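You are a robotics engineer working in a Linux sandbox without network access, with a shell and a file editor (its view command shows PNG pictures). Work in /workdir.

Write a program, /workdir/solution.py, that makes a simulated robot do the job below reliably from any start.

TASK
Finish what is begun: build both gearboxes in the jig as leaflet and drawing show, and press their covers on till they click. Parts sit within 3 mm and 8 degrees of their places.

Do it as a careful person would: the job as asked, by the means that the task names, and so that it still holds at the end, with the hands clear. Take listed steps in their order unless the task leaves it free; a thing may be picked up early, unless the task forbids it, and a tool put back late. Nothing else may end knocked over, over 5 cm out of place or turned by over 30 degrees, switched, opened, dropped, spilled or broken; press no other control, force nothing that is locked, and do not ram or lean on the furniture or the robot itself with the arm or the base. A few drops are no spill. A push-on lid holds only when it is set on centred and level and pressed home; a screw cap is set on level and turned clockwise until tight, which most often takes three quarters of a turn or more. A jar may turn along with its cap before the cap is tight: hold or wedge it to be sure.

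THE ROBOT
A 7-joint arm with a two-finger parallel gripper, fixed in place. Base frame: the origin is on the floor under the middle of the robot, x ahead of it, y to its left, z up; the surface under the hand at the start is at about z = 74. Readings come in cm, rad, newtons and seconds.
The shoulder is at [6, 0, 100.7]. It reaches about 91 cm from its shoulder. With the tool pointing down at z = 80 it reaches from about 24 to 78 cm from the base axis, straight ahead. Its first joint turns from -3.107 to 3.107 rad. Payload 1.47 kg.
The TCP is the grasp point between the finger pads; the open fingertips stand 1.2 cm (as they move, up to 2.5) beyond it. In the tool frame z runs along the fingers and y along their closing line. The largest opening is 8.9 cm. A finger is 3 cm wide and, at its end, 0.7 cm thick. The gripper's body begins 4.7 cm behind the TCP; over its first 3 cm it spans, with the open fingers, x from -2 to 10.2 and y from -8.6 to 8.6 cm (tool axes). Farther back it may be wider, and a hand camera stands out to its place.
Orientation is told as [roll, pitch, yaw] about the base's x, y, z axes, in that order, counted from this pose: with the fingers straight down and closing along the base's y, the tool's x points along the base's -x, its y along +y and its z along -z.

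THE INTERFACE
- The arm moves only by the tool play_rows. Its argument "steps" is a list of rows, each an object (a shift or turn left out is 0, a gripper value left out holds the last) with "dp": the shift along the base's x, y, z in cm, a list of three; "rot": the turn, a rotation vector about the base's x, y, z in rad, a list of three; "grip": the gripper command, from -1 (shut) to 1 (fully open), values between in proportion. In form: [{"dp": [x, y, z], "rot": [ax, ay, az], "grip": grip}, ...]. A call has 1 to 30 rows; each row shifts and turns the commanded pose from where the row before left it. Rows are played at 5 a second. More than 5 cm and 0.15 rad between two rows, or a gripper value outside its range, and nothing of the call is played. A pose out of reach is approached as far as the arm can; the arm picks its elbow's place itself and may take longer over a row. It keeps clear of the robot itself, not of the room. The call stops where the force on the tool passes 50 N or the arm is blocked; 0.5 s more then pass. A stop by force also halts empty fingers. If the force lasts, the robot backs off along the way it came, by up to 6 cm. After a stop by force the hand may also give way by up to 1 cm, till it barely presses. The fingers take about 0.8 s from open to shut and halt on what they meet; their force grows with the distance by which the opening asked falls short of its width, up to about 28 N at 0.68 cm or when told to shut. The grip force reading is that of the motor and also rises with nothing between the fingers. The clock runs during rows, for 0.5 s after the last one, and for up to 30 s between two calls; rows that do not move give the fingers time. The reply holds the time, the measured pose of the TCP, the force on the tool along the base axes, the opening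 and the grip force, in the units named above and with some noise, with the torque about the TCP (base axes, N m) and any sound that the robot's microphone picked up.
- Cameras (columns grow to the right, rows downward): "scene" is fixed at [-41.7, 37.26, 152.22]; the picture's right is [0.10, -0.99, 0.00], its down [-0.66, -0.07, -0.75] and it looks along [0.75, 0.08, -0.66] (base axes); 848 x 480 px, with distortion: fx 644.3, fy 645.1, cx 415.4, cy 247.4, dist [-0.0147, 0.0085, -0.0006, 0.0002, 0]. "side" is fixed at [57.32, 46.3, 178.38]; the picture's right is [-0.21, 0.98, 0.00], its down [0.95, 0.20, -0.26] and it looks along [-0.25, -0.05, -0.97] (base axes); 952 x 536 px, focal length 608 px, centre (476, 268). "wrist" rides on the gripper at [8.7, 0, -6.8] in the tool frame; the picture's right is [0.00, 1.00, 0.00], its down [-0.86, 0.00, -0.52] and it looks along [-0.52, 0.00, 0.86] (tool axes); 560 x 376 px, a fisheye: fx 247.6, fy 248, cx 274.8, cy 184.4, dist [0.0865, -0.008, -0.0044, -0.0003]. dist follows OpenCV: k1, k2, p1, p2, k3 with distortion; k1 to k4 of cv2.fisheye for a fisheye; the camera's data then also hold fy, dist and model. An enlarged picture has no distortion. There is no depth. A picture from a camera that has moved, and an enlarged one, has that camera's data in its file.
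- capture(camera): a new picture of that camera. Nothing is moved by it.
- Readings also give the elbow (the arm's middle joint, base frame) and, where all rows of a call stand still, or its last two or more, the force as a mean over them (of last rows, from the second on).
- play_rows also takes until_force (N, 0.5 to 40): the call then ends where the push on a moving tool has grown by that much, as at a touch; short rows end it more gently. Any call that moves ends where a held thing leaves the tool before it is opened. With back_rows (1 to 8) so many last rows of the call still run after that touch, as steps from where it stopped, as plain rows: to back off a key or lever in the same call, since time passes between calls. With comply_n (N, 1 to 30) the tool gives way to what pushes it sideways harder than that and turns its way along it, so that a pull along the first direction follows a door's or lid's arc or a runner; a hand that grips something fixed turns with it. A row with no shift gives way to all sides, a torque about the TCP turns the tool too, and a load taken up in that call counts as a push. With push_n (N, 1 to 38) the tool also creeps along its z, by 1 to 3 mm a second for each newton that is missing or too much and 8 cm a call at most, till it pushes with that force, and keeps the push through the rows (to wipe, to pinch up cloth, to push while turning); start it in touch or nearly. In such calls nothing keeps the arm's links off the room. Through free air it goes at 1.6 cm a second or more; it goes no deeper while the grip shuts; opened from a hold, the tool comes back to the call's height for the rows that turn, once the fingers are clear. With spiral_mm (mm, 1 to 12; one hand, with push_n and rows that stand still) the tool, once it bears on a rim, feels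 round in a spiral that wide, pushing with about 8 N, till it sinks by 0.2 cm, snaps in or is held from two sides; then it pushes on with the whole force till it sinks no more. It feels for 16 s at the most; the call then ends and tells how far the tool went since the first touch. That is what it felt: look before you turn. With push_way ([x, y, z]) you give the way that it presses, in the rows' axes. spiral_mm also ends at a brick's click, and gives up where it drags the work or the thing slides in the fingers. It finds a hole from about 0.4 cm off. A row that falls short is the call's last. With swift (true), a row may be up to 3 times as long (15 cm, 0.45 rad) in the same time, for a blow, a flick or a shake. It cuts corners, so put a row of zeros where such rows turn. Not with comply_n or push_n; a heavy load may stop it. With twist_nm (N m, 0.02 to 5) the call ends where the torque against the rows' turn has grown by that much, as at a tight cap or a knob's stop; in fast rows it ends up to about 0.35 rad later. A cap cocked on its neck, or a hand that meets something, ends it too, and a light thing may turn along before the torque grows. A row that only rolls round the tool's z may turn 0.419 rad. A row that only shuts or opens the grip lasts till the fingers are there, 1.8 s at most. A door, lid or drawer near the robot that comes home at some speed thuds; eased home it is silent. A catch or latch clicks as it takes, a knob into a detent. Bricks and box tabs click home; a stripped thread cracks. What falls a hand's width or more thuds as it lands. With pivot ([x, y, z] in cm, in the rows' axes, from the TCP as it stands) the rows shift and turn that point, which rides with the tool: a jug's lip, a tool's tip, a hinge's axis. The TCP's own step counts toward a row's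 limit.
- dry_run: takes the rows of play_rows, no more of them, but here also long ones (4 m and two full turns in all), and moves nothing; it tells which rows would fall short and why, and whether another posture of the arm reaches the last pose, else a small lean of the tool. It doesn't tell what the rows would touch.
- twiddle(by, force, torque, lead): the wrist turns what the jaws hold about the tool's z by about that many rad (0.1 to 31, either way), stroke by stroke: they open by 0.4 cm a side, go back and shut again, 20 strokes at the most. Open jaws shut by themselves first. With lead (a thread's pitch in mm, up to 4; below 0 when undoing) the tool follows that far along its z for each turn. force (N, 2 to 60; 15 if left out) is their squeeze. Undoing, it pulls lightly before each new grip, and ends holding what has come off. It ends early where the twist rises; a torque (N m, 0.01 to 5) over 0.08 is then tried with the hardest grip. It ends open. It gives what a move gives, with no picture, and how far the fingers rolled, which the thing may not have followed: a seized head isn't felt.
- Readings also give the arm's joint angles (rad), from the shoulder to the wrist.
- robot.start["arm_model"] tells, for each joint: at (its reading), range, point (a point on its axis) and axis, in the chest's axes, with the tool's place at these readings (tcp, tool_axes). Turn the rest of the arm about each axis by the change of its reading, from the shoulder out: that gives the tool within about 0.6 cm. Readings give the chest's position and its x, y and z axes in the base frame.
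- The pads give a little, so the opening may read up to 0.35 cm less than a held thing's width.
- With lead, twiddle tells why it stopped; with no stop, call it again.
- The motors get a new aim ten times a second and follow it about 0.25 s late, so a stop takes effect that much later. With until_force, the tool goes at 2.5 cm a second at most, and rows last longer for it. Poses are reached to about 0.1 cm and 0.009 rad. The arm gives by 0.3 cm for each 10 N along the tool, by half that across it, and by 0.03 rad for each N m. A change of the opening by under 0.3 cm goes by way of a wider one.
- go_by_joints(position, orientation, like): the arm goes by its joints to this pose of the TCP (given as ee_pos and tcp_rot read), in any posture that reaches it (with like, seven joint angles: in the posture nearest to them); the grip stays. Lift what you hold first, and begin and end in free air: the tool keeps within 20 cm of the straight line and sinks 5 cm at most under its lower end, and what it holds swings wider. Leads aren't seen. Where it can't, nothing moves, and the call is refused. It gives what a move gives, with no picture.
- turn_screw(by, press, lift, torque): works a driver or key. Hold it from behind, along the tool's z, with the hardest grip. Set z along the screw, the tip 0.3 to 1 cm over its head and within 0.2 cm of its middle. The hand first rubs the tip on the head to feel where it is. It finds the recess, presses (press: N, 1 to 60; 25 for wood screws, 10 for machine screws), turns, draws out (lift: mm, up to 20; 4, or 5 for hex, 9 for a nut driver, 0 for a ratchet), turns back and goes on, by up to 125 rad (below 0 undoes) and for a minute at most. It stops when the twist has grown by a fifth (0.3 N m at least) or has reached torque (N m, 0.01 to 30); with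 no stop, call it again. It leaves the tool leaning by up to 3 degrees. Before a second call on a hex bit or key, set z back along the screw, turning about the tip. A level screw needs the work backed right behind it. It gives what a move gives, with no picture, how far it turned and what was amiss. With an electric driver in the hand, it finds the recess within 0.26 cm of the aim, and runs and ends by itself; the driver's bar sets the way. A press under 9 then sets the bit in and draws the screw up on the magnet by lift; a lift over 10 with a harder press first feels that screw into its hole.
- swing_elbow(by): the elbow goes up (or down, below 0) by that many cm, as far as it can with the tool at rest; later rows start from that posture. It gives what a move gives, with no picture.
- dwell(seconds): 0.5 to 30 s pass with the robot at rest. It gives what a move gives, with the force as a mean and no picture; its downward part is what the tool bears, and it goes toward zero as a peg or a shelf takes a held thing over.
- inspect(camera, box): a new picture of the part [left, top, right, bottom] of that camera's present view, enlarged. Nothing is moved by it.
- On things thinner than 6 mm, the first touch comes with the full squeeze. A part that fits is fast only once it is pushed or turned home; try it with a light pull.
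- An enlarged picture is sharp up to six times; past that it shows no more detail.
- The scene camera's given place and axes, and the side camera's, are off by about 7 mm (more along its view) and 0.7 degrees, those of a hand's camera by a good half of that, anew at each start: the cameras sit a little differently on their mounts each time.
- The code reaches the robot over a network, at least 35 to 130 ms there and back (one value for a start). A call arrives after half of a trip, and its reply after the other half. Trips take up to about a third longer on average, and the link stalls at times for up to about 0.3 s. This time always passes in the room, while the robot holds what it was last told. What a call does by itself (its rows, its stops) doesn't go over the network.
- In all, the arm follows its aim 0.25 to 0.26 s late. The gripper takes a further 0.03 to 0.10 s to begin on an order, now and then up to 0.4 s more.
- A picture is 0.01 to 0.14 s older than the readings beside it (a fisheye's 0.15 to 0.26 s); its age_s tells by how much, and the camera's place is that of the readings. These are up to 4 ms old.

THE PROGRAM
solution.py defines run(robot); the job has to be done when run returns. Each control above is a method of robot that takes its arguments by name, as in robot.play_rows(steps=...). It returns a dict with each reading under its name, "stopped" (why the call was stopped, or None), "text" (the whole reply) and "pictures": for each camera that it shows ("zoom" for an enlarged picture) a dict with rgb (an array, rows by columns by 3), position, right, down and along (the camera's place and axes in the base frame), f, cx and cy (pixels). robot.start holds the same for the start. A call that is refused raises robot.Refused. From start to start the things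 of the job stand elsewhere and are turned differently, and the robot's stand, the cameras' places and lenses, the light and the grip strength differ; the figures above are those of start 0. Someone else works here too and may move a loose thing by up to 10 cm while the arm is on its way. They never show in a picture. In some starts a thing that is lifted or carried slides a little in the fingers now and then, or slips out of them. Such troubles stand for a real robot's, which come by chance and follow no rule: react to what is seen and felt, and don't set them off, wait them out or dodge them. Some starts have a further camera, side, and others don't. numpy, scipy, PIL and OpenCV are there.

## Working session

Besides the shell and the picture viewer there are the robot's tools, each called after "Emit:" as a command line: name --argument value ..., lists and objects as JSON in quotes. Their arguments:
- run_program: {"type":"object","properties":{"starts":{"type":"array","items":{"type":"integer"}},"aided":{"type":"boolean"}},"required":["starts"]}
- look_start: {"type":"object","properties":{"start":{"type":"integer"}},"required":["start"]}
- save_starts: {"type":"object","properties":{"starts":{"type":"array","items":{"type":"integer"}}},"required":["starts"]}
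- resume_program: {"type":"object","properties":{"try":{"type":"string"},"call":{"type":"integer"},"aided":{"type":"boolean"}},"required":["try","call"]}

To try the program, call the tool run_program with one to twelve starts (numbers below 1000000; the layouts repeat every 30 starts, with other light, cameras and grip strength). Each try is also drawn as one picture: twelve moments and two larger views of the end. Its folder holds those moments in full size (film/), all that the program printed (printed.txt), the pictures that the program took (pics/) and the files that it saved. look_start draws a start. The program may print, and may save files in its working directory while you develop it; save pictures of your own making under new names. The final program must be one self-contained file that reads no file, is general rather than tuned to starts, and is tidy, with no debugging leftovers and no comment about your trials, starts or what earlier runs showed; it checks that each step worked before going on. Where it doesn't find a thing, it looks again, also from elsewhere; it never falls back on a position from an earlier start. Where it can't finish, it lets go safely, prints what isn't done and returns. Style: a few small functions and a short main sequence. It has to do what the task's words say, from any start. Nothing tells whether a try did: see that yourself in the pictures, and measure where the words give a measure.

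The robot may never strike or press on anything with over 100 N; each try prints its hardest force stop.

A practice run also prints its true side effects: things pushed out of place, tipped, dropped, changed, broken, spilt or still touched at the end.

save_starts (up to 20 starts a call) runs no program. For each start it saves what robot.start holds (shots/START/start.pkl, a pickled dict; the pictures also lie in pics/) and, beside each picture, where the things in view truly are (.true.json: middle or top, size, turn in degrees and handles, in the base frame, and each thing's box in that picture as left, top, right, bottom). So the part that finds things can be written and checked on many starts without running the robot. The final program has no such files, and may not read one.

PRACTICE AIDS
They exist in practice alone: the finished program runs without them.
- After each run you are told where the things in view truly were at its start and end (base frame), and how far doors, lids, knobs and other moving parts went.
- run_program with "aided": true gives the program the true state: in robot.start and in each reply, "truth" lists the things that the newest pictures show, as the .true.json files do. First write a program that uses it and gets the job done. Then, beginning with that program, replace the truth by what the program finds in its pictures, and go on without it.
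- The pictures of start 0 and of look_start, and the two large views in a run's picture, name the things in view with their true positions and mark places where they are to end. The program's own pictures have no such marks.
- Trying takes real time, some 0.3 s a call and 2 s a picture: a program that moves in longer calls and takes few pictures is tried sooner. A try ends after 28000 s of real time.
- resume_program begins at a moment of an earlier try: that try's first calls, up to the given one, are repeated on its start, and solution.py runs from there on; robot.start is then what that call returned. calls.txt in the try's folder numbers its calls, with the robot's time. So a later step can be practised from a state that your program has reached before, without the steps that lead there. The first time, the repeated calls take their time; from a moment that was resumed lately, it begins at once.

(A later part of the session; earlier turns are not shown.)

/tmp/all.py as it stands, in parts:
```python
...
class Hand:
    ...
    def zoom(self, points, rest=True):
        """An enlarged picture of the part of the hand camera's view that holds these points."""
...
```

Emit:
run_program --starts '[112,113,114,115,116,117,118,119,120,121,122,123]'

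```text
start 112: the program ran to its end; ended at 1227 s after 849 calls; force stops 0; side effects: none; picture: runs/046_start112/film.png
truly, at the start (base frame, cm): housing half middle [43.0, 44.3, 75.4], turned -45.0 degrees; can motor middle [18.9, 78.0, 74.8], turned -81.0 degrees; crown wheel middle [26.0, 66.8, 75.6], turned -45.0 degrees; stop pawl middle [29.1, 63.7, 75.5], turned -45.0 degrees; step wheel middle [32.2, 60.6, 75.6], turned -45.0 degrees; cam wheel middle [35.3, 57.5, 75.6], turned -45.0 degrees; slide rack middle [44.6, 56.1, 74.3], turned 134.0 degrees; housing half middle [39.9, 41.2, 75.4], turned -45.0 degrees; can motor middle [51.7, 32.2, 74.8], turned 122.0 degrees; crown wheel middle [22.4, 63.3, 75.6], turned -45.0 degrees; stop pawl middle [25.5, 60.2, 75.5], turned -45.0 degrees; step wheel middle [28.6, 57.1, 75.6], turned -45.0 degrees; cam wheel middle [31.8, 53.9, 75.6], turned -45.0 degrees; slide rack middle [51.1, 48.4, 74.3], turned -111.0 degrees; housing cover middle [69.2, 25.1, 74.5], turned 82.0 degrees; housing cover middle [38.7, 30.3, 74.5], turned 152.0 degrees
truly, at the end (base frame, cm): housing half middle [43.0, 44.5, 75.4], turned -45.0 degrees; can motor middle [37.2, 44.1, 76.0], turned -45.0 degrees; crown wheel middle [41.8, 45.6, 75.8], turned -45.0 degrees; stop pawl middle [43.2, 44.3, 75.7], turned -45.0 degrees; cam wheel middle [43.9, 43.6, 75.8], turned -45.0 degrees; slide rack middle [43.0, 38.2, 75.4], turned -45.0 degrees; housing half middle [40.0, 41.3, 75.4], turned -45.0 degrees; can motor middle [40.2, 47.2, 75.9], turned -45.0 degrees; crown wheel middle [38.8, 42.4, 75.8], turned -45.0 degrees; stop pawl middle [40.2, 41.1, 75.7], turned -45.0 degrees; step wheel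 middle [42.5, 45.0, 75.8], turned -45.0 degrees; cam wheel middle [40.9, 40.4, 75.8], turned -45.0 degrees; slide rack middle [46.2, 41.4, 75.4], turned -45.0 degrees; housing cover middle [43.0, 44.5, 76.5], turned -45.0 degrees; housing cover middle [40.0, 41.3, 76.5], turned -45.0 degrees; gearbox drawing middle [76.9, 46.7, 87.3], turned -43.0 degrees
Both gearboxes are built, and their covers have clicked on.

start 113: the program ran to its end; ended at 1012 s after 716 calls; force stops 0; side effects: none; picture: runs/046_start113/film.png
truly, at the start (base frame, cm): housing half middle [39.5, 33.7, 75.4], turned -45.0 degrees; can motor middle [30.6, 24.2, 74.8], turned 128.0 degrees; crown wheel middle [22.4, 56.2, 75.6], turned -45.0 degrees; stop pawl middle [25.5, 53.1, 75.5], turned -45.0 degrees; step wheel middle [28.6, 50.0, 75.6], turned -45.0 degrees; cam wheel middle [31.8, 46.9, 75.6], turned -45.0 degrees; slide rack middle [30.9, 15.6, 74.3], turned 114.0 degrees; housing half middle [36.4, 30.6, 75.4], turned -45.0 degrees; can motor middle [46.6, 36.2, 74.8], turned 44.0 degrees; crown wheel middle [18.9, 52.7, 75.6], turned -45.0 degrees; stop pawl middle [22.0, 49.6, 75.5], turned -45.0 degrees; step wheel middle [25.1, 46.5, 75.6], turned -45.0 degrees; cam wheel middle [28.2, 43.3, 75.6], turned -45.0 degrees; slide rack middle [44.9, 20.9, 74.3], turned 35.0 degrees; housing cover middle [60.4, 4.4, 74.5], turned -128.0 degrees; housing cover middle [59.7, 25.8, 74.5], turned -55.0 degrees
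truly, at the end (base frame, cm): housing half middle [39.5, 33.8, 75.4], turned -45.0 degrees; can motor middle [36.9, 36.5, 75.9], turned -45.0 degrees; crown wheel middle [38.3, 35.0, 75.8], turned -45.0 degrees; stop pawl middle [36.5, 30.5, 75.7], turned -45.0 degrees; cam wheel middle [37.2, 29.8, 75.8], turned -45.0 degrees; slide rack middle [39.4, 27.6, 75.4], turned -44.0 degrees; housing half middle [36.4, 30.7, 75.4], turned -45.0 degrees; can motor middle [33.8, 33.5, 75.9], turned -45.0 degrees; crown wheel middle [35.2, 32.0, 75.8], turned -46.0 degrees; step wheel middle [39.0, 34.4, 75.8], turned -45.0 degrees; cam wheel middle [40.4, 32.9, 75.8], turned -45.0 degrees; slide rack middle [42.5, 30.6, 75.4], turned -45.0 degrees; housing cover middle [39.5, 33.8, 76.5], turned -45.0 degrees; housing cover middle [36.4, 30.7, 76.5], turned -45.0 degrees; gearbox drawing middle [75.4, 33.1, 87.3], turned -46.0 degrees
Both gearboxes are built, and their covers have clicked on.

start 114: the program ran to its end; ended at 1069 s after 711 calls; force stops 0; side effects: none; picture: runs/046_start114/film.png
truly, at the start (base frame, cm): housing half middle [57.2, 30.2, 75.4], turned -45.0 degrees; can motor middle [43.7, 28.6, 74.8], turned -2.0 degrees; crown wheel middle [40.1, 52.7, 75.6], turned -45.0 degrees; stop pawl middle [43.2, 49.6, 75.5], turned -45.0 degrees; step wheel middle [46.3, 46.4, 75.6], turned -45.0 degrees; cam wheel middle [49.4, 43.3, 75.6], turned -45.0 degrees; slide rack middle [58.0, 1.9, 74.3], turned -81.0 degrees; housing half middle [54.0, 27.0, 75.4], turned -45.0 degrees; can motor middle [56.3, 43.2, 74.8], turned -134.0 degrees; crown wheel middle [36.6, 49.1, 75.6], turned -45.0 degrees; stop pawl middle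 [39.7, 46.0, 75.5], turned -45.0 degrees; step wheel middle [42.8, 42.9, 75.6], turned -45.0 degrees; cam wheel middle [45.9, 39.8, 75.6], turned -45.0 degrees; slide rack middle [74.6, 7.7, 74.3], turned 118.0 degrees; housing cover middle [60.2, 14.1, 74.5], turned -135.0 degrees; housing cover middle [47.8, 16.8, 74.5], turned -99.0 degrees
truly, at the end (base frame, cm): housing half middle [57.3, 30.2, 75.4], turned -45.0 degrees; can motor middle [51.6, 29.8, 75.9], turned -45.0 degrees; crown wheel middle [56.1, 31.4, 75.8], turned -43.0 degrees; stop pawl middle [54.4, 26.9, 75.7], turned -45.0 degrees; step wheel middle [56.8, 30.7, 75.8], turned -45.0 degrees; cam wheel middle [58.1, 29.2, 75.8], turned -45.0 degrees; slide rack middle [60.3, 27.2, 75.4], turned -45.0 degrees; housing half middle [54.2, 27.1, 75.4], turned -45.0 degrees; can motor middle [54.5, 32.9, 75.9], turned -45.0 degrees; crown wheel middle [53.0, 28.3, 75.8], turned -46.0 degrees; stop pawl middle [57.5, 30.0, 75.7], turned -45.0 degrees; step wheel middle [53.7, 27.6, 75.8], turned -45.0 degrees; cam wheel middle [55.1, 26.2, 75.8], turned -45.0 degrees; slide rack middle [57.2, 24.1, 75.4], turned -45.0 degrees; housing cover middle [54.2, 27.1, 76.5], turned -45.0 degrees; housing cover middle [57.3, 30.2, 76.5], turned -45.0 degrees
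Both gearboxes are built, and their covers have clicked on.

start 115: the program ran to its end; ended at 1071 s after 734 calls; force stops 0; side effects: none; picture: runs/046_start115/film.png
truly, at the start (base frame, cm): housing half middle [46.8, -4.1, 75.4], turned -90.0 degrees; can motor middle [39.9, 6.8, 74.8], turned 116.0 degrees; crown wheel middle [50.6, 23.9, 75.6], turned -90.0 degrees; stop pawl middle [50.6, 19.5, 75.5], turned -90.0 degrees; step wheel middle [50.6, 15.1, 75.6], turned -90.0 degrees; cam wheel middle [50.6, 10.7, 75.6], turned -90.0 degrees; slide rack middle [52.5, -4.0, 74.3], turned -36.0 degrees; housing half middle [42.4, -4.1, 75.4], turned -90.0 degrees; can motor middle [30.8, 21.8, 74.8], turned -109.0 degrees; crown wheel middle [45.6, 23.9, 75.6], turned -90.0 degrees; stop pawl middle [45.6, 19.5, 75.5], turned -90.0 degrees; step wheel middle [45.6, 15.1, 75.6], turned -90.0 degrees; cam wheel middle [45.6, 10.7, 75.6], turned -90.0 degrees; slide rack middle [36.3, -9.3, 74.3], turned 96.0 degrees; housing cover middle [48.5, -32.9, 74.5], turned 49.0 degrees; housing cover middle [36.1, -24.5, 74.5], turned -95.0 degrees
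truly, at the end (base frame, cm): housing half middle [46.8, -3.9, 75.4], turned -90.0 degrees; can motor middle [46.8, -0.1, 75.9], turned -90.0 degrees; crown wheel middle [42.5, -2.4, 75.8], turned -90.0 degrees; stop pawl middle [42.4, -4.3, 75.7], turned -90.0 degrees; step wheel middle [46.9, -3.2, 75.8], turned -91.0 degrees; cam wheel middle [46.8, -5.1, 75.8], turned -90.0 degrees; slide rack middle [42.4, -8.4, 75.4], turned -90.0 degrees; housing half middle [42.4, -4.1, 75.4], turned -90.0 degrees; can motor middle [42.5, -0.3, 75.9], turned -90.0 degrees; crown wheel middle [46.8, -2.2, 75.8], turned -91.0 degrees; stop pawl middle [46.8, -4.2, 75.7], turned -91.0 degrees; step wheel middle [42.4, -3.4, 75.8], turned -90.0 degrees; cam wheel middle [42.4, -5.4, 75.8], turned -90.0 degrees; slide rack middle [46.8, -8.1, 75.4], turned -91.0 degrees; housing cover middle [42.4, -4.1, 76.5], turned -90.0 degrees; housing cover middle [46.8, -3.9, 76.5], turned -90.0 degrees
Both gearboxes are built, and their covers have clicked on.

start 116: the program ran to its end; ended at 1177 s after 822 calls; force stops 0; side effects: none; picture: runs/046_start116/film.png
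truly, at the start (base frame, cm): housing half middle [50.1, 30.2, 75.4], turned -45.0 degrees; can motor middle [46.8, 21.4, 74.8], turned -39.0 degrees; crown wheel middle [33.0, 52.7, 75.6], turned -45.0 degrees; stop pawl middle [36.1, 49.6, 75.5], turned -45.0 degrees; step wheel middle [39.3, 46.4, 75.6], turned -45.0 degrees; cam wheel middle [42.4, 43.3, 75.6], turned -45.0 degrees; slide rack middle [40.5, 27.0, 74.3], turned -13.0 degrees; housing half middle [47.0, 27.1, 75.4], turned -45.0 degrees; can motor middle [28.9, 28.0, 74.8], turned 96.0 degrees; crown wheel middle [29.5, 49.1, 75.6], turned -45.0 degrees; stop pawl middle [32.6, 46.0, 75.5], turned -45.0 degrees; step wheel middle [35.7, 42.9, 75.6], turned -45.0 degrees; cam wheel middle [38.8, 39.8, 75.6], turned -45.0 degrees; slide rack middle [72.8, 12.8, 74.3], turned -134.0 degrees; housing cover middle [40.7, 15.0, 74.5], turned -11.0 degrees; housing cover middle [60.5, 28.7, 74.5], turned 127.0 degrees
truly, at the end (base frame, cm): housing half middle [50.2, 30.2, 75.4], turned -45.0 degrees; can motor middle [47.6, 32.9, 75.9], turned -45.0 degrees; crown wheel middle [45.9, 28.3, 75.8], turned -46.0 degrees; stop pawl middle [47.3, 26.9, 75.7], turned -44.0 degrees; step wheel middle [46.6, 27.6, 75.8], turned -46.0 degrees; cam wheel middle [51.1, 29.3, 75.8], turned -45.0 degrees; slide rack middle [53.1, 27.1, 75.4], turned -46.0 degrees; housing half middle [47.1, 27.1, 75.4], turned -45.0 degrees; can motor middle [44.5, 29.8, 75.9], turned -45.0 degrees; crown wheel middle [49.0, 31.4, 75.8], turned -46.0 degrees; stop pawl middle [50.3, 30.0, 75.7], turned -45.0 degrees; step wheel middle [49.8, 30.7, 75.8], turned -45.0 degrees; cam wheel middle [48.0, 26.2, 75.8], turned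 -45.0 degrees; slide rack middle [50.2, 24.1, 75.4], turned -45.0 degrees; housing cover middle [47.1, 27.1, 76.5], turned -45.0 degrees; housing cover middle [50.2, 30.2, 76.5], turned -45.0 degrees
Both gearboxes are built, and their covers have clicked on.

start 117: the program ran to its end; ended at 1538 s after 1023 calls; force stops 0; side effects: none; picture: runs/046_start117/film.png
truly, at the start (base frame, cm): housing half middle [46.6, 40.8, 75.4], turned -45.0 degrees; can motor middle [32.6, 26.5, 74.8], turned -103.0 degrees; crown wheel middle [29.5, 63.3, 75.6], turned -45.0 degrees; stop pawl middle [32.6, 60.2, 75.5], turned -45.0 degrees; step wheel middle [35.7, 57.1, 75.6], turned -45.0 degrees; cam wheel middle [38.8, 53.9, 75.6], turned -45.0 degrees; slide rack middle [47.5, 48.1, 74.3], turned -173.0 degrees; housing half middle [43.4, 37.7, 75.4], turned -45.0 degrees; can motor middle [60.8, 39.3, 74.8], turned -47.0 degrees; crown wheel middle [26.0, 59.7, 75.6], turned -45.0 degrees; stop pawl middle [29.1, 56.6, 75.5], turned -45.0 degrees; step wheel middle [32.2, 53.5, 75.6], turned -45.0 degrees; cam wheel middle [35.3, 50.4, 75.6], turned -45.0 degrees; slide rack middle [37.6, 30.2, 74.3], turned 84.0 degrees; housing cover middle [57.5, 27.2, 74.5], turned -61.0 degrees; housing cover middle [63.0, 12.4, 74.5], turned -37.0 degrees
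truly, at the end (base frame, cm): housing half middle [46.6, 40.7, 75.4], turned -45.0 degrees; can motor middle [40.8, 40.5, 75.9], turned -48.0 degrees; crown wheel middle [45.4, 41.9, 75.8], turned -45.0 degrees; stop pawl middle [43.6, 37.6, 75.7], turned -45.0 degrees; step wheel middle [46.1, 41.2, 75.8], turned -45.0 degrees; cam wheel middle [44.4, 36.9, 75.8], turned -45.0 degrees; slide rack middle [49.6, 37.7, 75.4], turned -44.0 degrees; housing half middle [43.5, 37.8, 75.4], turned -45.0 degrees; can motor middle [44.0, 43.5, 75.9], turned -45.0 degrees; crown wheel middle [42.2, 39.0, 75.8], turned -45.0 degrees; stop pawl middle [46.8, 40.5, 75.7], turned -44.0 degrees; step wheel middle [42.9, 38.3, 75.8], turned -45.0 degrees; cam wheel middle [47.5, 39.9, 75.8], turned -45.0 degrees; slide rack middle [46.6, 34.7, 75.4], turned -45.0 degrees; housing cover middle [46.6, 40.7, 76.5], turned -45.0 degrees; housing cover middle [43.5, 37.8, 76.5], turned -45.0 degrees
Both gearboxes are built, and their covers have clicked on.

start 118: the program ran to its end; ended at 1084 s after 749 calls; force stops 0; side effects: none; picture: runs/046_start118/film.png
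truly, at the start (base frame, cm): housing half middle [46.6, 33.7, 75.4], turned -45.0 degrees; can motor middle [18.0, 37.0, 74.8], turned 51.0 degrees; crown wheel middle [29.5, 56.2, 75.6], turned -45.0 degrees; stop pawl middle [32.6, 53.1, 75.5], turned -45.0 degrees; step wheel middle [35.7, 50.0, 75.6], turned -45.0 degrees; cam wheel middle [38.8, 46.9, 75.6], turned -45.0 degrees; slide rack middle [53.4, 38.9, 74.3], turned -92.0 degrees; housing half middle [43.4, 30.6, 75.4], turned -45.0 degrees; can motor middle [32.0, 37.2, 74.8], turned 157.0 degrees; crown wheel middle [26.0, 52.7, 75.6], turned -45.0 degrees; stop pawl middle [29.1, 49.6, 75.5], turned -45.0 degrees; step wheel middle [32.2, 46.5, 75.6], turned -45.0 degrees; cam wheel middle [35.3, 43.3, 75.6], turned -45.0 degrees; slide rack middle [63.0, 15.6, 74.3], turned 103.0 degrees; housing cover middle [33.5, 26.5, 74.5], turned -153.0 degrees; housing cover middle [43.5, 14.8, 74.5], turned 97.0 degrees
truly, at the end (base frame, cm): housing half middle [46.6, 33.8, 75.4], turned -45.0 degrees; can motor middle [43.9, 36.5, 75.9], turned -44.0 degrees; crown wheel middle [45.3, 35.0, 75.8], turned -45.0 degrees; stop pawl middle [43.7, 30.6, 75.7], turned -45.0 degrees; step wheel middle [43.0, 31.2, 75.8], turned -45.0 degrees; cam wheel middle [47.5, 32.9, 75.8], turned -45.0 degrees; slide rack middle [49.7, 30.7, 75.4], turned -45.0 degrees; housing half middle [43.5, 30.7, 75.4], turned -45.0 degrees; can motor middle [40.8, 33.4, 75.9], turned -45.0 degrees; crown wheel middle [42.3, 32.0, 75.8], turned -47.0 degrees; stop pawl middle [46.8, 33.7, 75.7], turned -45.0 degrees; step wheel middle [46.1, 34.4, 75.8], turned -44.0 degrees; cam wheel middle [44.3, 29.8, 75.8], turned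 -44.0 degrees; slide rack middle [46.6, 27.6, 75.4], turned -45.0 degrees; housing cover middle [43.5, 30.7, 76.5], turned -45.0 degrees; housing cover middle [46.6, 33.8, 76.5], turned -45.0 degrees
Both gearboxes are built, and their covers have clicked on.

start 119: the program ran to its end; ended at 1116 s after 770 calls; force stops 0; side effects: none; picture: runs/046_start119/film.png
truly, at the start (base frame, cm): housing half middle [50.1, 37.2, 75.4], turned -45.0 degrees; can motor middle [46.2, 53.9, 74.8], turned -104.0 degrees; crown wheel middle [33.0, 59.8, 75.6], turned -45.0 degrees; stop pawl middle [36.1, 56.6, 75.5], turned -45.0 degrees; step wheel middle [39.2, 53.5, 75.6], turned -45.0 degrees; cam wheel middle [42.4, 50.4, 75.6], turned -45.0 degrees; slide rack middle [35.0, 28.5, 74.3], turned 13.0 degrees; housing half middle [47.0, 34.1, 75.4], turned -45.0 degrees; can motor middle [56.2, 39.0, 74.8], turned -124.0 degrees; crown wheel middle [29.5, 56.2, 75.6], turned -45.0 degrees; stop pawl middle [32.6, 53.1, 75.5], turned -45.0 degrees; step wheel middle [35.7, 50.0, 75.6], turned -45.0 degrees; cam wheel middle [38.8, 46.9, 75.6], turned -45.0 degrees; slide rack middle [73.1, 19.9, 74.3], turned -116.0 degrees; housing cover middle [53.6, 21.6, 74.5], turned 71.0 degrees; housing cover middle [66.0, 28.7, 74.5], turned 88.0 degrees
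truly, at the end (base frame, cm): housing half middle [50.2, 37.2, 75.4], turned -45.0 degrees; can motor middle [47.5, 39.9, 75.9], turned -44.0 degrees; crown wheel middle [48.9, 38.4, 75.8], turned -45.0 degrees; stop pawl middle [50.4, 37.1, 75.7], turned -45.0 degrees; step wheel middle [46.5, 34.8, 75.8], turned -45.0 degrees; cam wheel middle [47.9, 33.4, 75.8], turned -44.0 degrees; slide rack middle [53.1, 34.2, 75.4], turned -45.0 degrees; housing half middle [47.0, 34.3, 75.4], turned -45.0 degrees; can motor middle [44.4, 37.0, 75.9], turned -45.0 degrees; crown wheel middle [45.8, 35.5, 75.8], turned -46.0 degrees; stop pawl middle [47.2, 34.1, 75.7], turned -45.0 degrees; step wheel middle [49.7, 37.8, 75.8], turned -45.0 degrees; cam wheel middle [51.0, 36.3, 75.8], turned -45.0 degrees; slide rack middle [50.1, 31.2, 75.4], turned -44.0 degrees; housing cover middle [50.2, 37.2, 76.5], turned -45.0 degrees; housing cover middle [47.0, 34.3, 76.5], turned -45.0 degrees
Both gearboxes are built, and their covers have clicked on.

start 120: the program ran to its end; ended at 1130 s after 759 calls; force stops 0; side effects: none; picture: runs/046_start120/film.png
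truly, at the start (base frame, cm): housing half middle [36.0, 37.2, 75.4], turned -45.0 degrees; can motor middle [13.8, 33.8, 74.8], turned 77.0 degrees; crown wheel middle [18.9, 59.7, 75.6], turned -45.0 degrees; stop pawl middle [22.0, 56.6, 75.5], turned -45.0 degrees; step wheel middle [25.1, 53.5, 75.6], turned -45.0 degrees; cam wheel middle [28.2, 50.4, 75.6], turned -45.0 degrees; slide rack middle [20.3, 36.7, 74.3], turned -49.0 degrees; housing half middle [32.8, 34.1, 75.4], turned -45.0 degrees; can motor middle [39.3, 17.6, 74.8], turned -145.0 degrees; crown wheel middle [15.4, 56.2, 75.6], turned -45.0 degrees; stop pawl middle [18.5, 53.1, 75.5], turned -45.0 degrees; step wheel middle [21.6, 50.0, 75.6], turned -45.0 degrees; cam wheel middle [24.7, 46.9, 75.6], turned -45.0 degrees; slide rack middle [37.4, 44.1, 74.3], turned -121.0 degrees; housing cover middle [26.6, 26.8, 74.5], turned -8.0 degrees; housing cover middle [44.6, 6.4, 74.5], turned -58.0 degrees
truly, at the end (base frame, cm): housing half middle [36.1, 37.3, 75.4], turned -45.0 degrees; can motor middle [30.2, 37.0, 75.9], turned -46.0 degrees; crown wheel middle [31.7, 35.5, 75.8], turned -46.0 degrees; stop pawl middle [36.3, 37.1, 75.7], turned -45.0 degrees; cam wheel middle [33.8, 33.4, 75.8], turned -46.0 degrees; slide rack middle [39.1, 34.3, 75.4], turned -45.0 degrees; housing half middle [32.9, 34.3, 75.4], turned -45.0 degrees; can motor middle [33.4, 40.0, 75.9], turned -45.0 degrees; crown wheel middle [34.9, 38.5, 75.8], turned -46.0 degrees; stop pawl middle [33.1, 34.1, 75.7], turned -45.0 degrees; step wheel middle [32.4, 34.8, 75.8], turned -46.0 degrees; cam wheel middle [36.9, 36.4, 75.8], turned -45.0 degrees; slide rack middle [35.9, 31.1, 75.4], turned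 -45.0 degrees; housing cover middle [32.9, 34.3, 76.5], turned -45.0 degrees; housing cover middle [36.1, 37.3, 76.5], turned -45.0 degrees; gearbox drawing middle [67.5, 34.2, 87.3], turned -46.0 degrees
Both gearboxes are built, and their covers have clicked on.

start 121: the program ran to its end; ended at 1340 s after 890 calls; force stops 0; side effects: none; picture: runs/046_start121/film.png
truly, at the start (base frame, cm): housing half middle [50.1, 23.1, 75.4], turned -45.0 degrees; can motor middle [48.9, 34.5, 74.8], turned 88.0 degrees; crown wheel middle [33.0, 45.6, 75.6], turned -45.0 degrees; stop pawl middle [36.1, 42.5, 75.5], turned -45.0 degrees; step wheel middle [39.3, 39.4, 75.6], turned -45.0 degrees; cam wheel middle [42.4, 36.3, 75.6], turned -45.0 degrees; slide rack middle [30.1, 27.0, 74.3], turned -97.0 degrees; housing half middle [47.0, 20.0, 75.4], turned -45.0 degrees; can motor middle [58.7, 20.8, 74.8], turned -33.0 degrees; crown wheel middle [29.5, 42.1, 75.6], turned -45.0 degrees; stop pawl middle [32.6, 39.0, 75.5], turned -45.0 degrees; step wheel middle [35.7, 35.8, 75.6], turned -45.0 degrees; cam wheel middle [38.8, 32.7, 75.6], turned -45.0 degrees; slide rack middle [50.1, 8.0, 74.3], turned 166.0 degrees; housing cover middle [64.0, 10.6, 74.5], turned -126.0 degrees; housing cover middle [39.1, 12.9, 74.5], turned 178.0 degrees
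truly, at the end (base frame, cm): housing half middle [50.1, 23.2, 75.4], turned -45.0 degrees; can motor middle [47.4, 25.8, 75.9], turned -44.0 degrees; crown wheel middle [45.9, 21.2, 75.8], turned -45.0 degrees; stop pawl middle [50.3, 22.9, 75.7], turned -45.0 degrees; step wheel middle [49.5, 23.7, 75.8], turned -45.0 degrees; cam wheel middle [51.0, 22.2, 75.8], turned 137.0 degrees; slide rack middle [50.0, 16.9, 75.4], turned -45.0 degrees; housing half middle [47.1, 20.0, 75.4], turned -45.0 degrees; can motor middle [44.5, 22.7, 75.9], turned -45.0 degrees; crown wheel middle [48.8, 24.3, 75.8], turned -45.0 degrees; stop pawl middle [47.3, 19.8, 75.7], turned -45.0 degrees; step wheel middle [46.6, 20.5, 75.8], turned -45.0 degrees; cam wheel middle [48.0, 19.1, 75.8], turned -45.0 degrees; slide rack middle [53.1, 20.0, 75.4], turned -45.0 degrees; housing cover middle [50.1, 23.2, 76.5], turned -45.0 degrees; housing cover middle [47.1, 20.0, 76.5], turned -45.0 degrees
Both gearboxes are built, and their covers have clicked on.

start 122: the program ran to its end; ended at 1086 s after 774 calls; force stops 0; side effects: none; picture: runs/046_start122/film.png
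truly, at the start (base frame, cm): housing half middle [43.0, 37.2, 75.4], turned -45.0 degrees; can motor middle [23.2, 30.1, 74.8], turned -24.0 degrees; crown wheel middle [26.0, 59.7, 75.6], turned -45.0 degrees; stop pawl middle [29.1, 56.6, 75.5], turned -45.0 degrees; step wheel middle [32.2, 53.5, 75.6], turned -45.0 degrees; cam wheel middle [35.3, 50.4, 75.6], turned -45.0 degrees; slide rack middle [47.0, 41.3, 74.3], turned 100.0 degrees; housing half middle [39.9, 34.1, 75.4], turned -45.0 degrees; can motor middle [30.8, 40.5, 74.8], turned -40.0 degrees; crown wheel middle [22.4, 56.2, 75.6], turned -45.0 degrees; stop pawl middle [25.5, 53.1, 75.5], turned -45.0 degrees; step wheel middle [28.6, 50.0, 75.6], turned -45.0 degrees; cam wheel middle [31.8, 46.9, 75.6], turned -45.0 degrees; slide rack middle [29.9, 34.3, 74.3], turned -164.0 degrees; housing cover middle [53.8, 10.4, 74.5], turned -111.0 degrees; housing cover middle [43.5, 15.4, 74.5], turned 16.0 degrees
truly, at the end (base frame, cm): housing half middle [43.0, 37.4, 75.4], turned -45.0 degrees; can motor middle [40.4, 40.1, 75.9], turned -45.0 degrees; crown wheel middle [41.9, 38.6, 75.8], turned -47.0 degrees; stop pawl middle [40.1, 34.1, 75.7], turned -46.0 degrees; step wheel middle [42.5, 37.9, 75.8], turned -45.0 degrees; cam wheel middle [40.8, 33.3, 75.8], turned -44.0 degrees; slide rack middle [46.1, 34.2, 75.4], turned -45.0 degrees; housing half middle [39.9, 34.2, 75.4], turned -45.0 degrees; can motor middle [37.3, 37.0, 75.9], turned -45.0 degrees; crown wheel middle [38.7, 35.5, 75.8], turned -47.0 degrees; stop pawl middle [43.2, 37.2, 75.7], turned -45.0 degrees; step wheel middle [39.4, 34.8, 75.8], turned -46.0 degrees; cam wheel middle [43.9, 36.4, 75.8], turned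 -46.0 degrees; slide rack middle [43.0, 31.1, 75.4], turned -45.0 degrees; housing cover middle [39.9, 34.2, 76.5], turned -45.0 degrees; housing cover middle [43.0, 37.4, 76.5], turned -45.0 degrees
Both gearboxes are built, and their covers have clicked on.

start 123: the program ran to its end; ended at 1232 s after 861 calls; force stops 0; side effects: none; picture: runs/046_start123/film.png
truly, at the start (base frame, cm): housing half middle [46.8, -9.1, 75.4], turned -90.0 degrees; can motor middle [39.8, 10.6, 74.8], turned 126.0 degrees; crown wheel middle [50.6, 18.9, 75.6], turned -90.0 degrees; stop pawl middle [50.6, 14.5, 75.5], turned -90.0 degrees; step wheel middle [50.6, 10.1, 75.6], turned -90.0 degrees; cam wheel middle [50.6, 5.7, 75.6], turned -90.0 degrees; slide rack middle [39.9, -33.9, 74.3], turned -178.0 degrees; housing half middle [42.4, -9.1, 75.4], turned -90.0 degrees; can motor middle [50.9, 0.2, 74.8], turned -122.0 degrees; crown wheel middle [45.6, 18.9, 75.6], turned -90.0 degrees; stop pawl middle [45.6, 14.5, 75.5], turned -90.0 degrees; step wheel middle [45.6, 10.1, 75.6], turned -90.0 degrees; cam wheel middle [45.6, 5.7, 75.6], turned -90.0 degrees; slide rack middle [34.3, -25.7, 74.3], turned 5.0 degrees; housing cover middle [32.2, -15.4, 74.5], turned 125.0 degrees; housing cover middle [35.7, 1.4, 74.5], turned 63.0 degrees
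truly, at the end (base frame, cm): housing half middle [46.9, -9.0, 75.4], turned -90.0 degrees; can motor middle [46.9, -5.2, 75.9], turned -90.0 degrees; crown wheel middle [42.4, -7.3, 75.8], turned -91.0 degrees; stop pawl middle [46.9, -9.3, 75.7], turned -90.0 degrees; step wheel middle [42.4, -8.3, 75.8], turned -90.0 degrees; cam wheel middle [46.8, -10.3, 75.8], turned -90.0 degrees; slide rack middle [46.8, -13.4, 75.4], turned -90.0 degrees; housing half middle [42.4, -9.0, 75.4], turned -90.0 degrees; can motor middle [42.5, -5.1, 75.9], turned -89.0 degrees; crown wheel middle [46.8, -7.3, 75.8], turned 89.0 degrees; stop pawl middle [42.4, -9.3, 75.7], turned -90.0 degrees; step wheel middle [46.9, -8.3, 75.8], turned -91.0 degrees; cam wheel middle [42.4, -10.3, 75.8], turned -91.0 degrees; slide rack middle [42.4, -13.4, 75.4], turned -89.0 degrees; housing cover middle [42.4, -9.0, 76.5], turned -90.0 degrees; housing cover middle [46.9, -9.0, 76.5], turned -90.0 degrees
Both gearboxes are built, and their covers have clicked on.
```

```bash
cd /workdir && python3 - <<'E'
import glob,os,cv2,numpy as np
from scipy import ndimage
ims=[]
for run in sorted(glob.glob('runs/046*')):
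    F=sorted(((int(os.path.basename(f).split('_')[0]),f) for f in glob.glob(run+'/pics/*zoom.png')))
    best=None
    for n,f in F[::-1][:60]:
        im=cv2.resize(cv2.imread(f),(450,450),interpolation=cv2.INTER_AREA); h=cv2.cvtColor(im,cv2.COLOR_BGR2HSV)
        def blobs(m,a):
            l,k=ndimage.label(ndimage.binary_closing(m,iterations=3)); return (np.bincount(l.ravel())[1:]>a).sum()
        g=blobs((h[...,0]>30)&(h[...,0]<55)&(h[...,1]>120)&(h[...,2]>70),40); b=blobs((h[...,0]>105)&(h[...,0]<130)&(h[...,1]>140)&(h[...,2]>50),150)
        if g>=2 and b>=2:
            best=(n,f); cand=[x for x in F if n-9<=x[0]<=n]; best=cand[0]; break
    if best is None: print(run,'none'); continue
    im=cv2.resize(cv2.imread(best[1]),(480,480),interpolation=cv2.INTER_AREA); im=(255*(im/255)**.75).astype(np.uint8)
    cv2.putText(im,'%s:%d'%(run[-3:],best[0]),(4,22),0,.7,(0,0,255),2); ims.append(im)
while len(ims)%4: ims.append(ims[0]*0)
cv2.imwrite('v/a.jpg',np.vstack([np.hstack(ims[i:i+4]) for i in range(0,len(ims),4)]),[1,90])
E
ls runs/046_start117
```

```text
calls.txt
film
film.png
pics
printed.txt
solution.py
```

View /workdir/v/a.jpg

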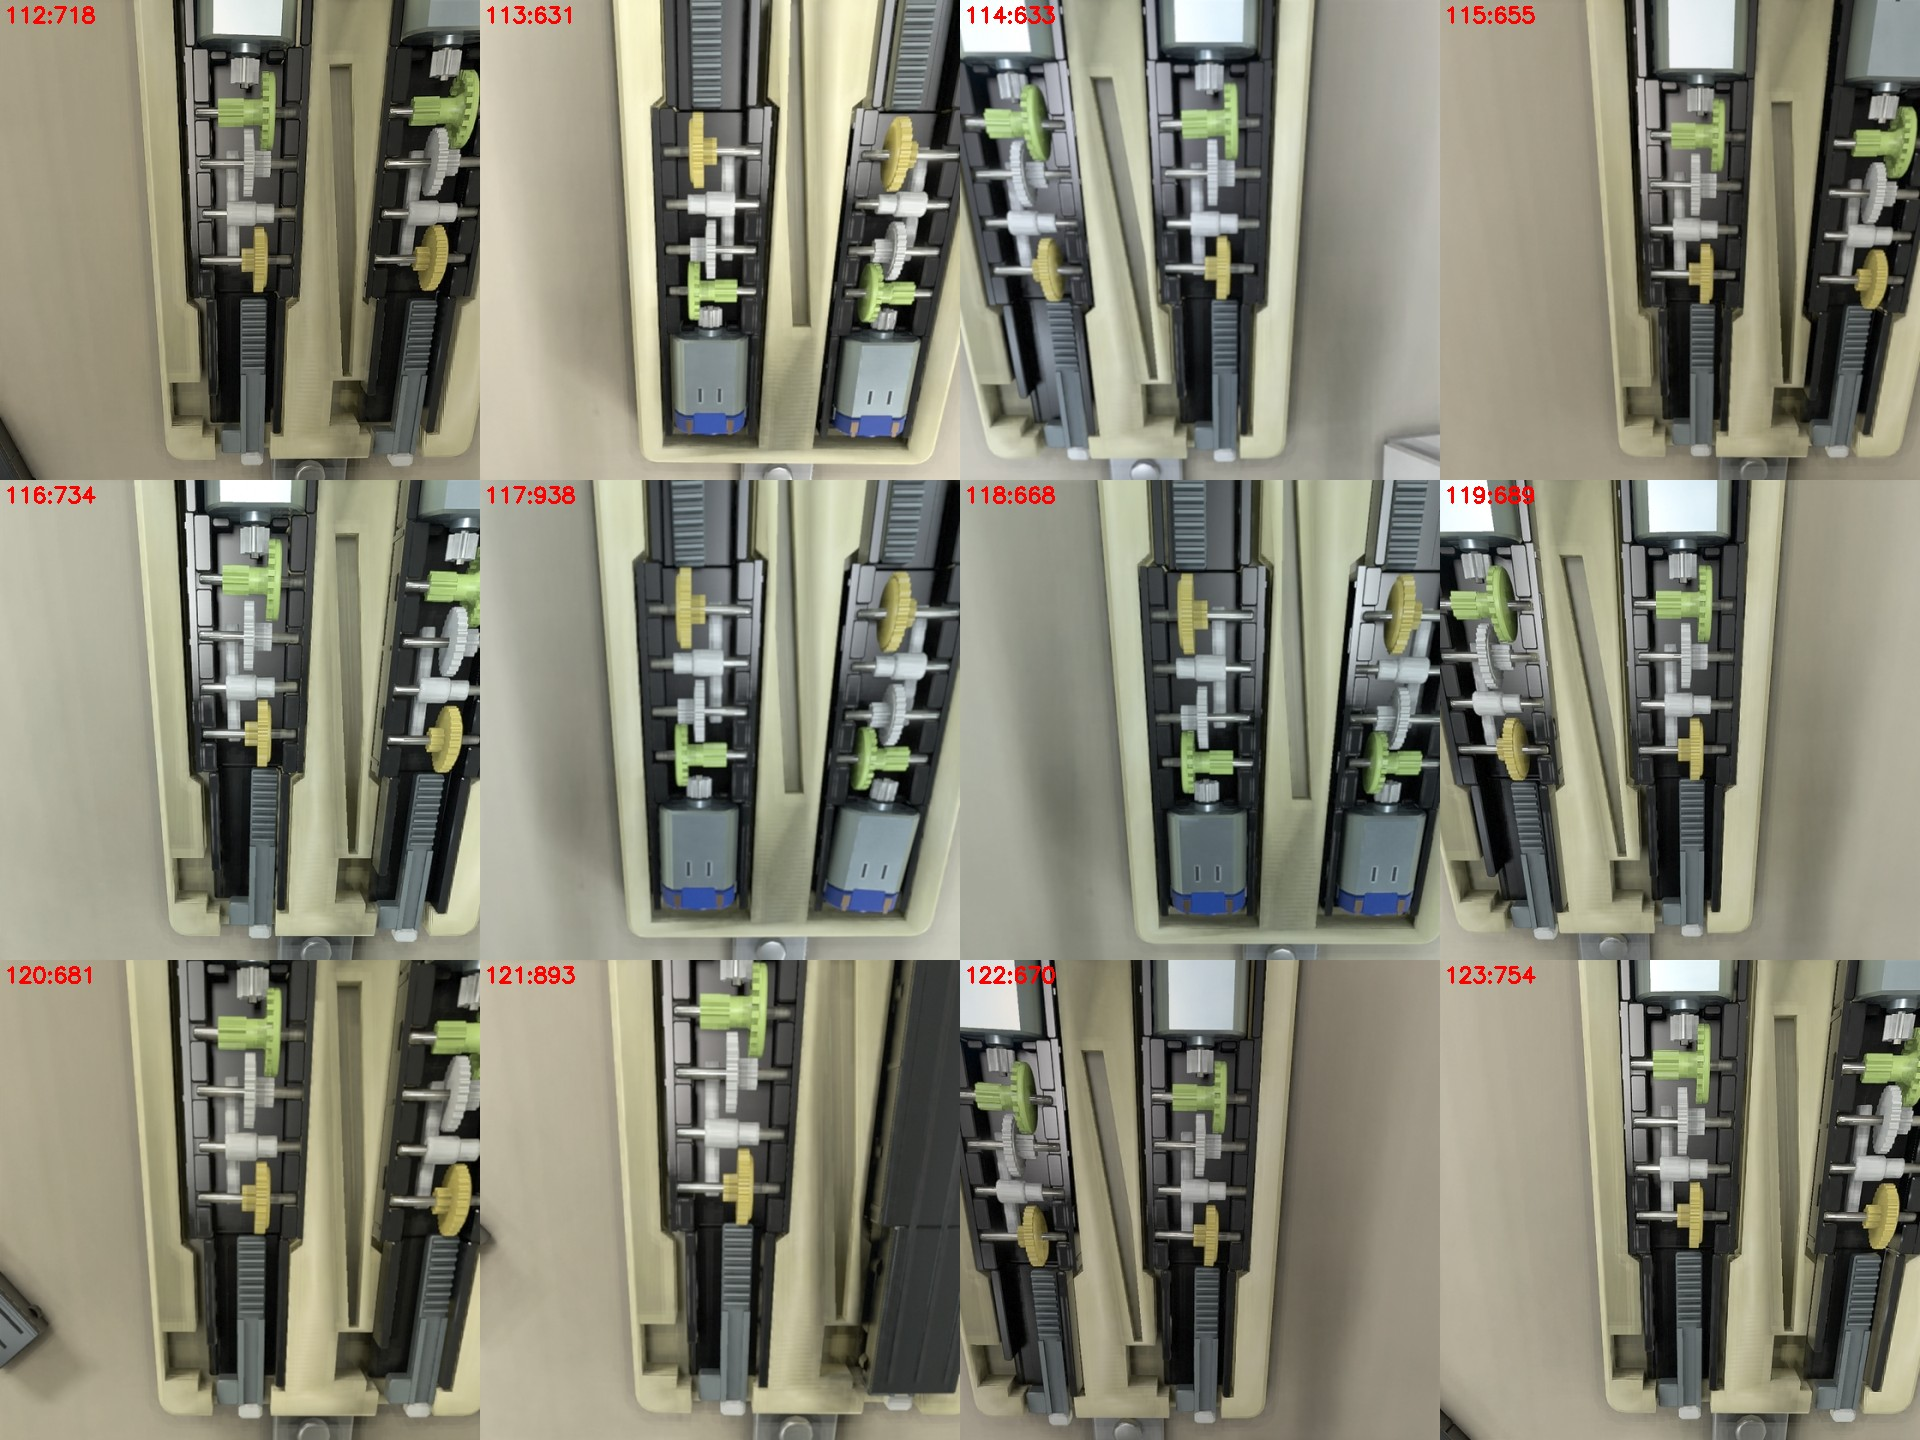

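```bash
cd /workdir && cmp solution.py dev/final_1725.py && echo same && wc -l solution.py && ls runs | tail -15 && cat dev/sheet.py && for s in 112 113 114 115 116 117 118 119 120 121 122 123; do echo "== $s"; cat runs/046_start$s/printed.txt | tail -20; done
```

```text
same
1363 solution.py
043_start99
044_start95
045_start95
046_start112
046_start113
046_start114
046_start115
046_start116
046_start117
046_start118
046_start119
046_start120
046_start121
046_start122
046_start123
"""sheet.py RUN first last [every] -> v/a.jpg : contact sheet of the zoom pictures"""
import sys,glob,os,cv2,numpy as np
run,a,b=sys.argv[1],int(sys.argv[2]),int(sys.argv[3]); ev=int(sys.argv[4]) if len(sys.argv)>4 else 1; S=int(sys.argv[5]) if len(sys.argv)>5 else 300
F=sorted(((int(os.path.basename(f).split('_')[0]),f) for f in glob.glob(run+'/pics/*zoom.png')))
F=[x for x in F if a<=x[0]<=b]
if ev==0: F=[x for i,x in enumerate(F) if i==0 or x[0]-F[i-1][0]>3]
else: F=F[::ev]
ims=[]
for n,f in F:
    im=cv2.resize(cv2.imread(f),(S,S),interpolation=cv2.INTER_AREA); cv2.putText(im,str(n),(4,20),0,.7,(0,0,255),2); ims.append(im)
C=1800//S
while len(ims)%C: ims.append(ims[0]*0)
cv2.imwrite('v/a.jpg',np.vstack([np.hstack(ims[i:i+C]) for i in range(0,len(ims),C)]),[1,88]); print([n for n,f in F])
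== 112
Both gearboxes are built, and their covers have clicked on.
== 113
Both gearboxes are built, and their covers have clicked on.
== 114
Both gearboxes are built, and their covers have clicked on.
== 115
Both gearboxes are built, and their covers have clicked on.
== 116
Both gearboxes are built, and their covers have clicked on.
== 117
Both gearboxes are built, and their covers have clicked on.
== 118
Both gearboxes are built, and their covers have clicked on.
== 119
Both gearboxes are built, and their covers have clicked on.
== 120
Both gearboxes are built, and their covers have clicked on.
== 121
Both gearboxes are built, and their covers have clicked on.
== 122
Both gearboxes are built, and their covers have clicked on.
== 123
Both gearboxes are built, and their covers have clicked on.
```

```bash
cd /workdir && ls runs/046_start117 && ls runs/046_start117/pics | wc -l && head -30 runs/046_start117/calls.txt | cut -c1-250
```

```text
calls.txt
film
film.png
pics
printed.txt
solution.py
334
1 3.4 s play_rows
2 5.0 s dwell
3 5.2 s capture
4 11.4 s play_rows
5 12.6 s play_rows
6 14.2 s dwell
7 14.3 s inspect
8 15.6 s play_rows
9 17.2 s dwell
10 17.3 s inspect
11 18.8 s play_rows
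12 20.4 s dwell
13 20.6 s inspect
14 21.9 s play_rows
15 23.5 s dwell
16 23.6 s inspect
17 30.3 s play_rows
18 31.1 s play_rows
19 33.0 s play_rows
20 34.6 s dwell
21 34.8 s inspect
22 36.0 s play_rows
23 37.6 s dwell
24 37.7 s inspect
25 39.3 s play_rows
26 40.9 s dwell
27 41.0 s inspect
28 42.2 s play_rows
29 43.8 s dwell
30 43.9 s inspect
```

```bash
cd /workdir && python3 dev/sheet.py runs/046_start117 0 1200 3 180 && cp v/a.jpg v/s117.jpg
```

```text
[9, 20, 33, 42, 50, 56, 67, 78, 89, 122, 132, 165, 175, 195, 216, 224, 229, 237, 245, 270, 294, 324, 336, 365, 382, 401, 428, 459, 481, 508, 517, 545, 554, 586, 596, 626, 636, 677, 686, 705, 732, 765, 792, 801, 829, 838, 866, 875, 908, 941, 950, 995, 1034, 1043, 1084]
```

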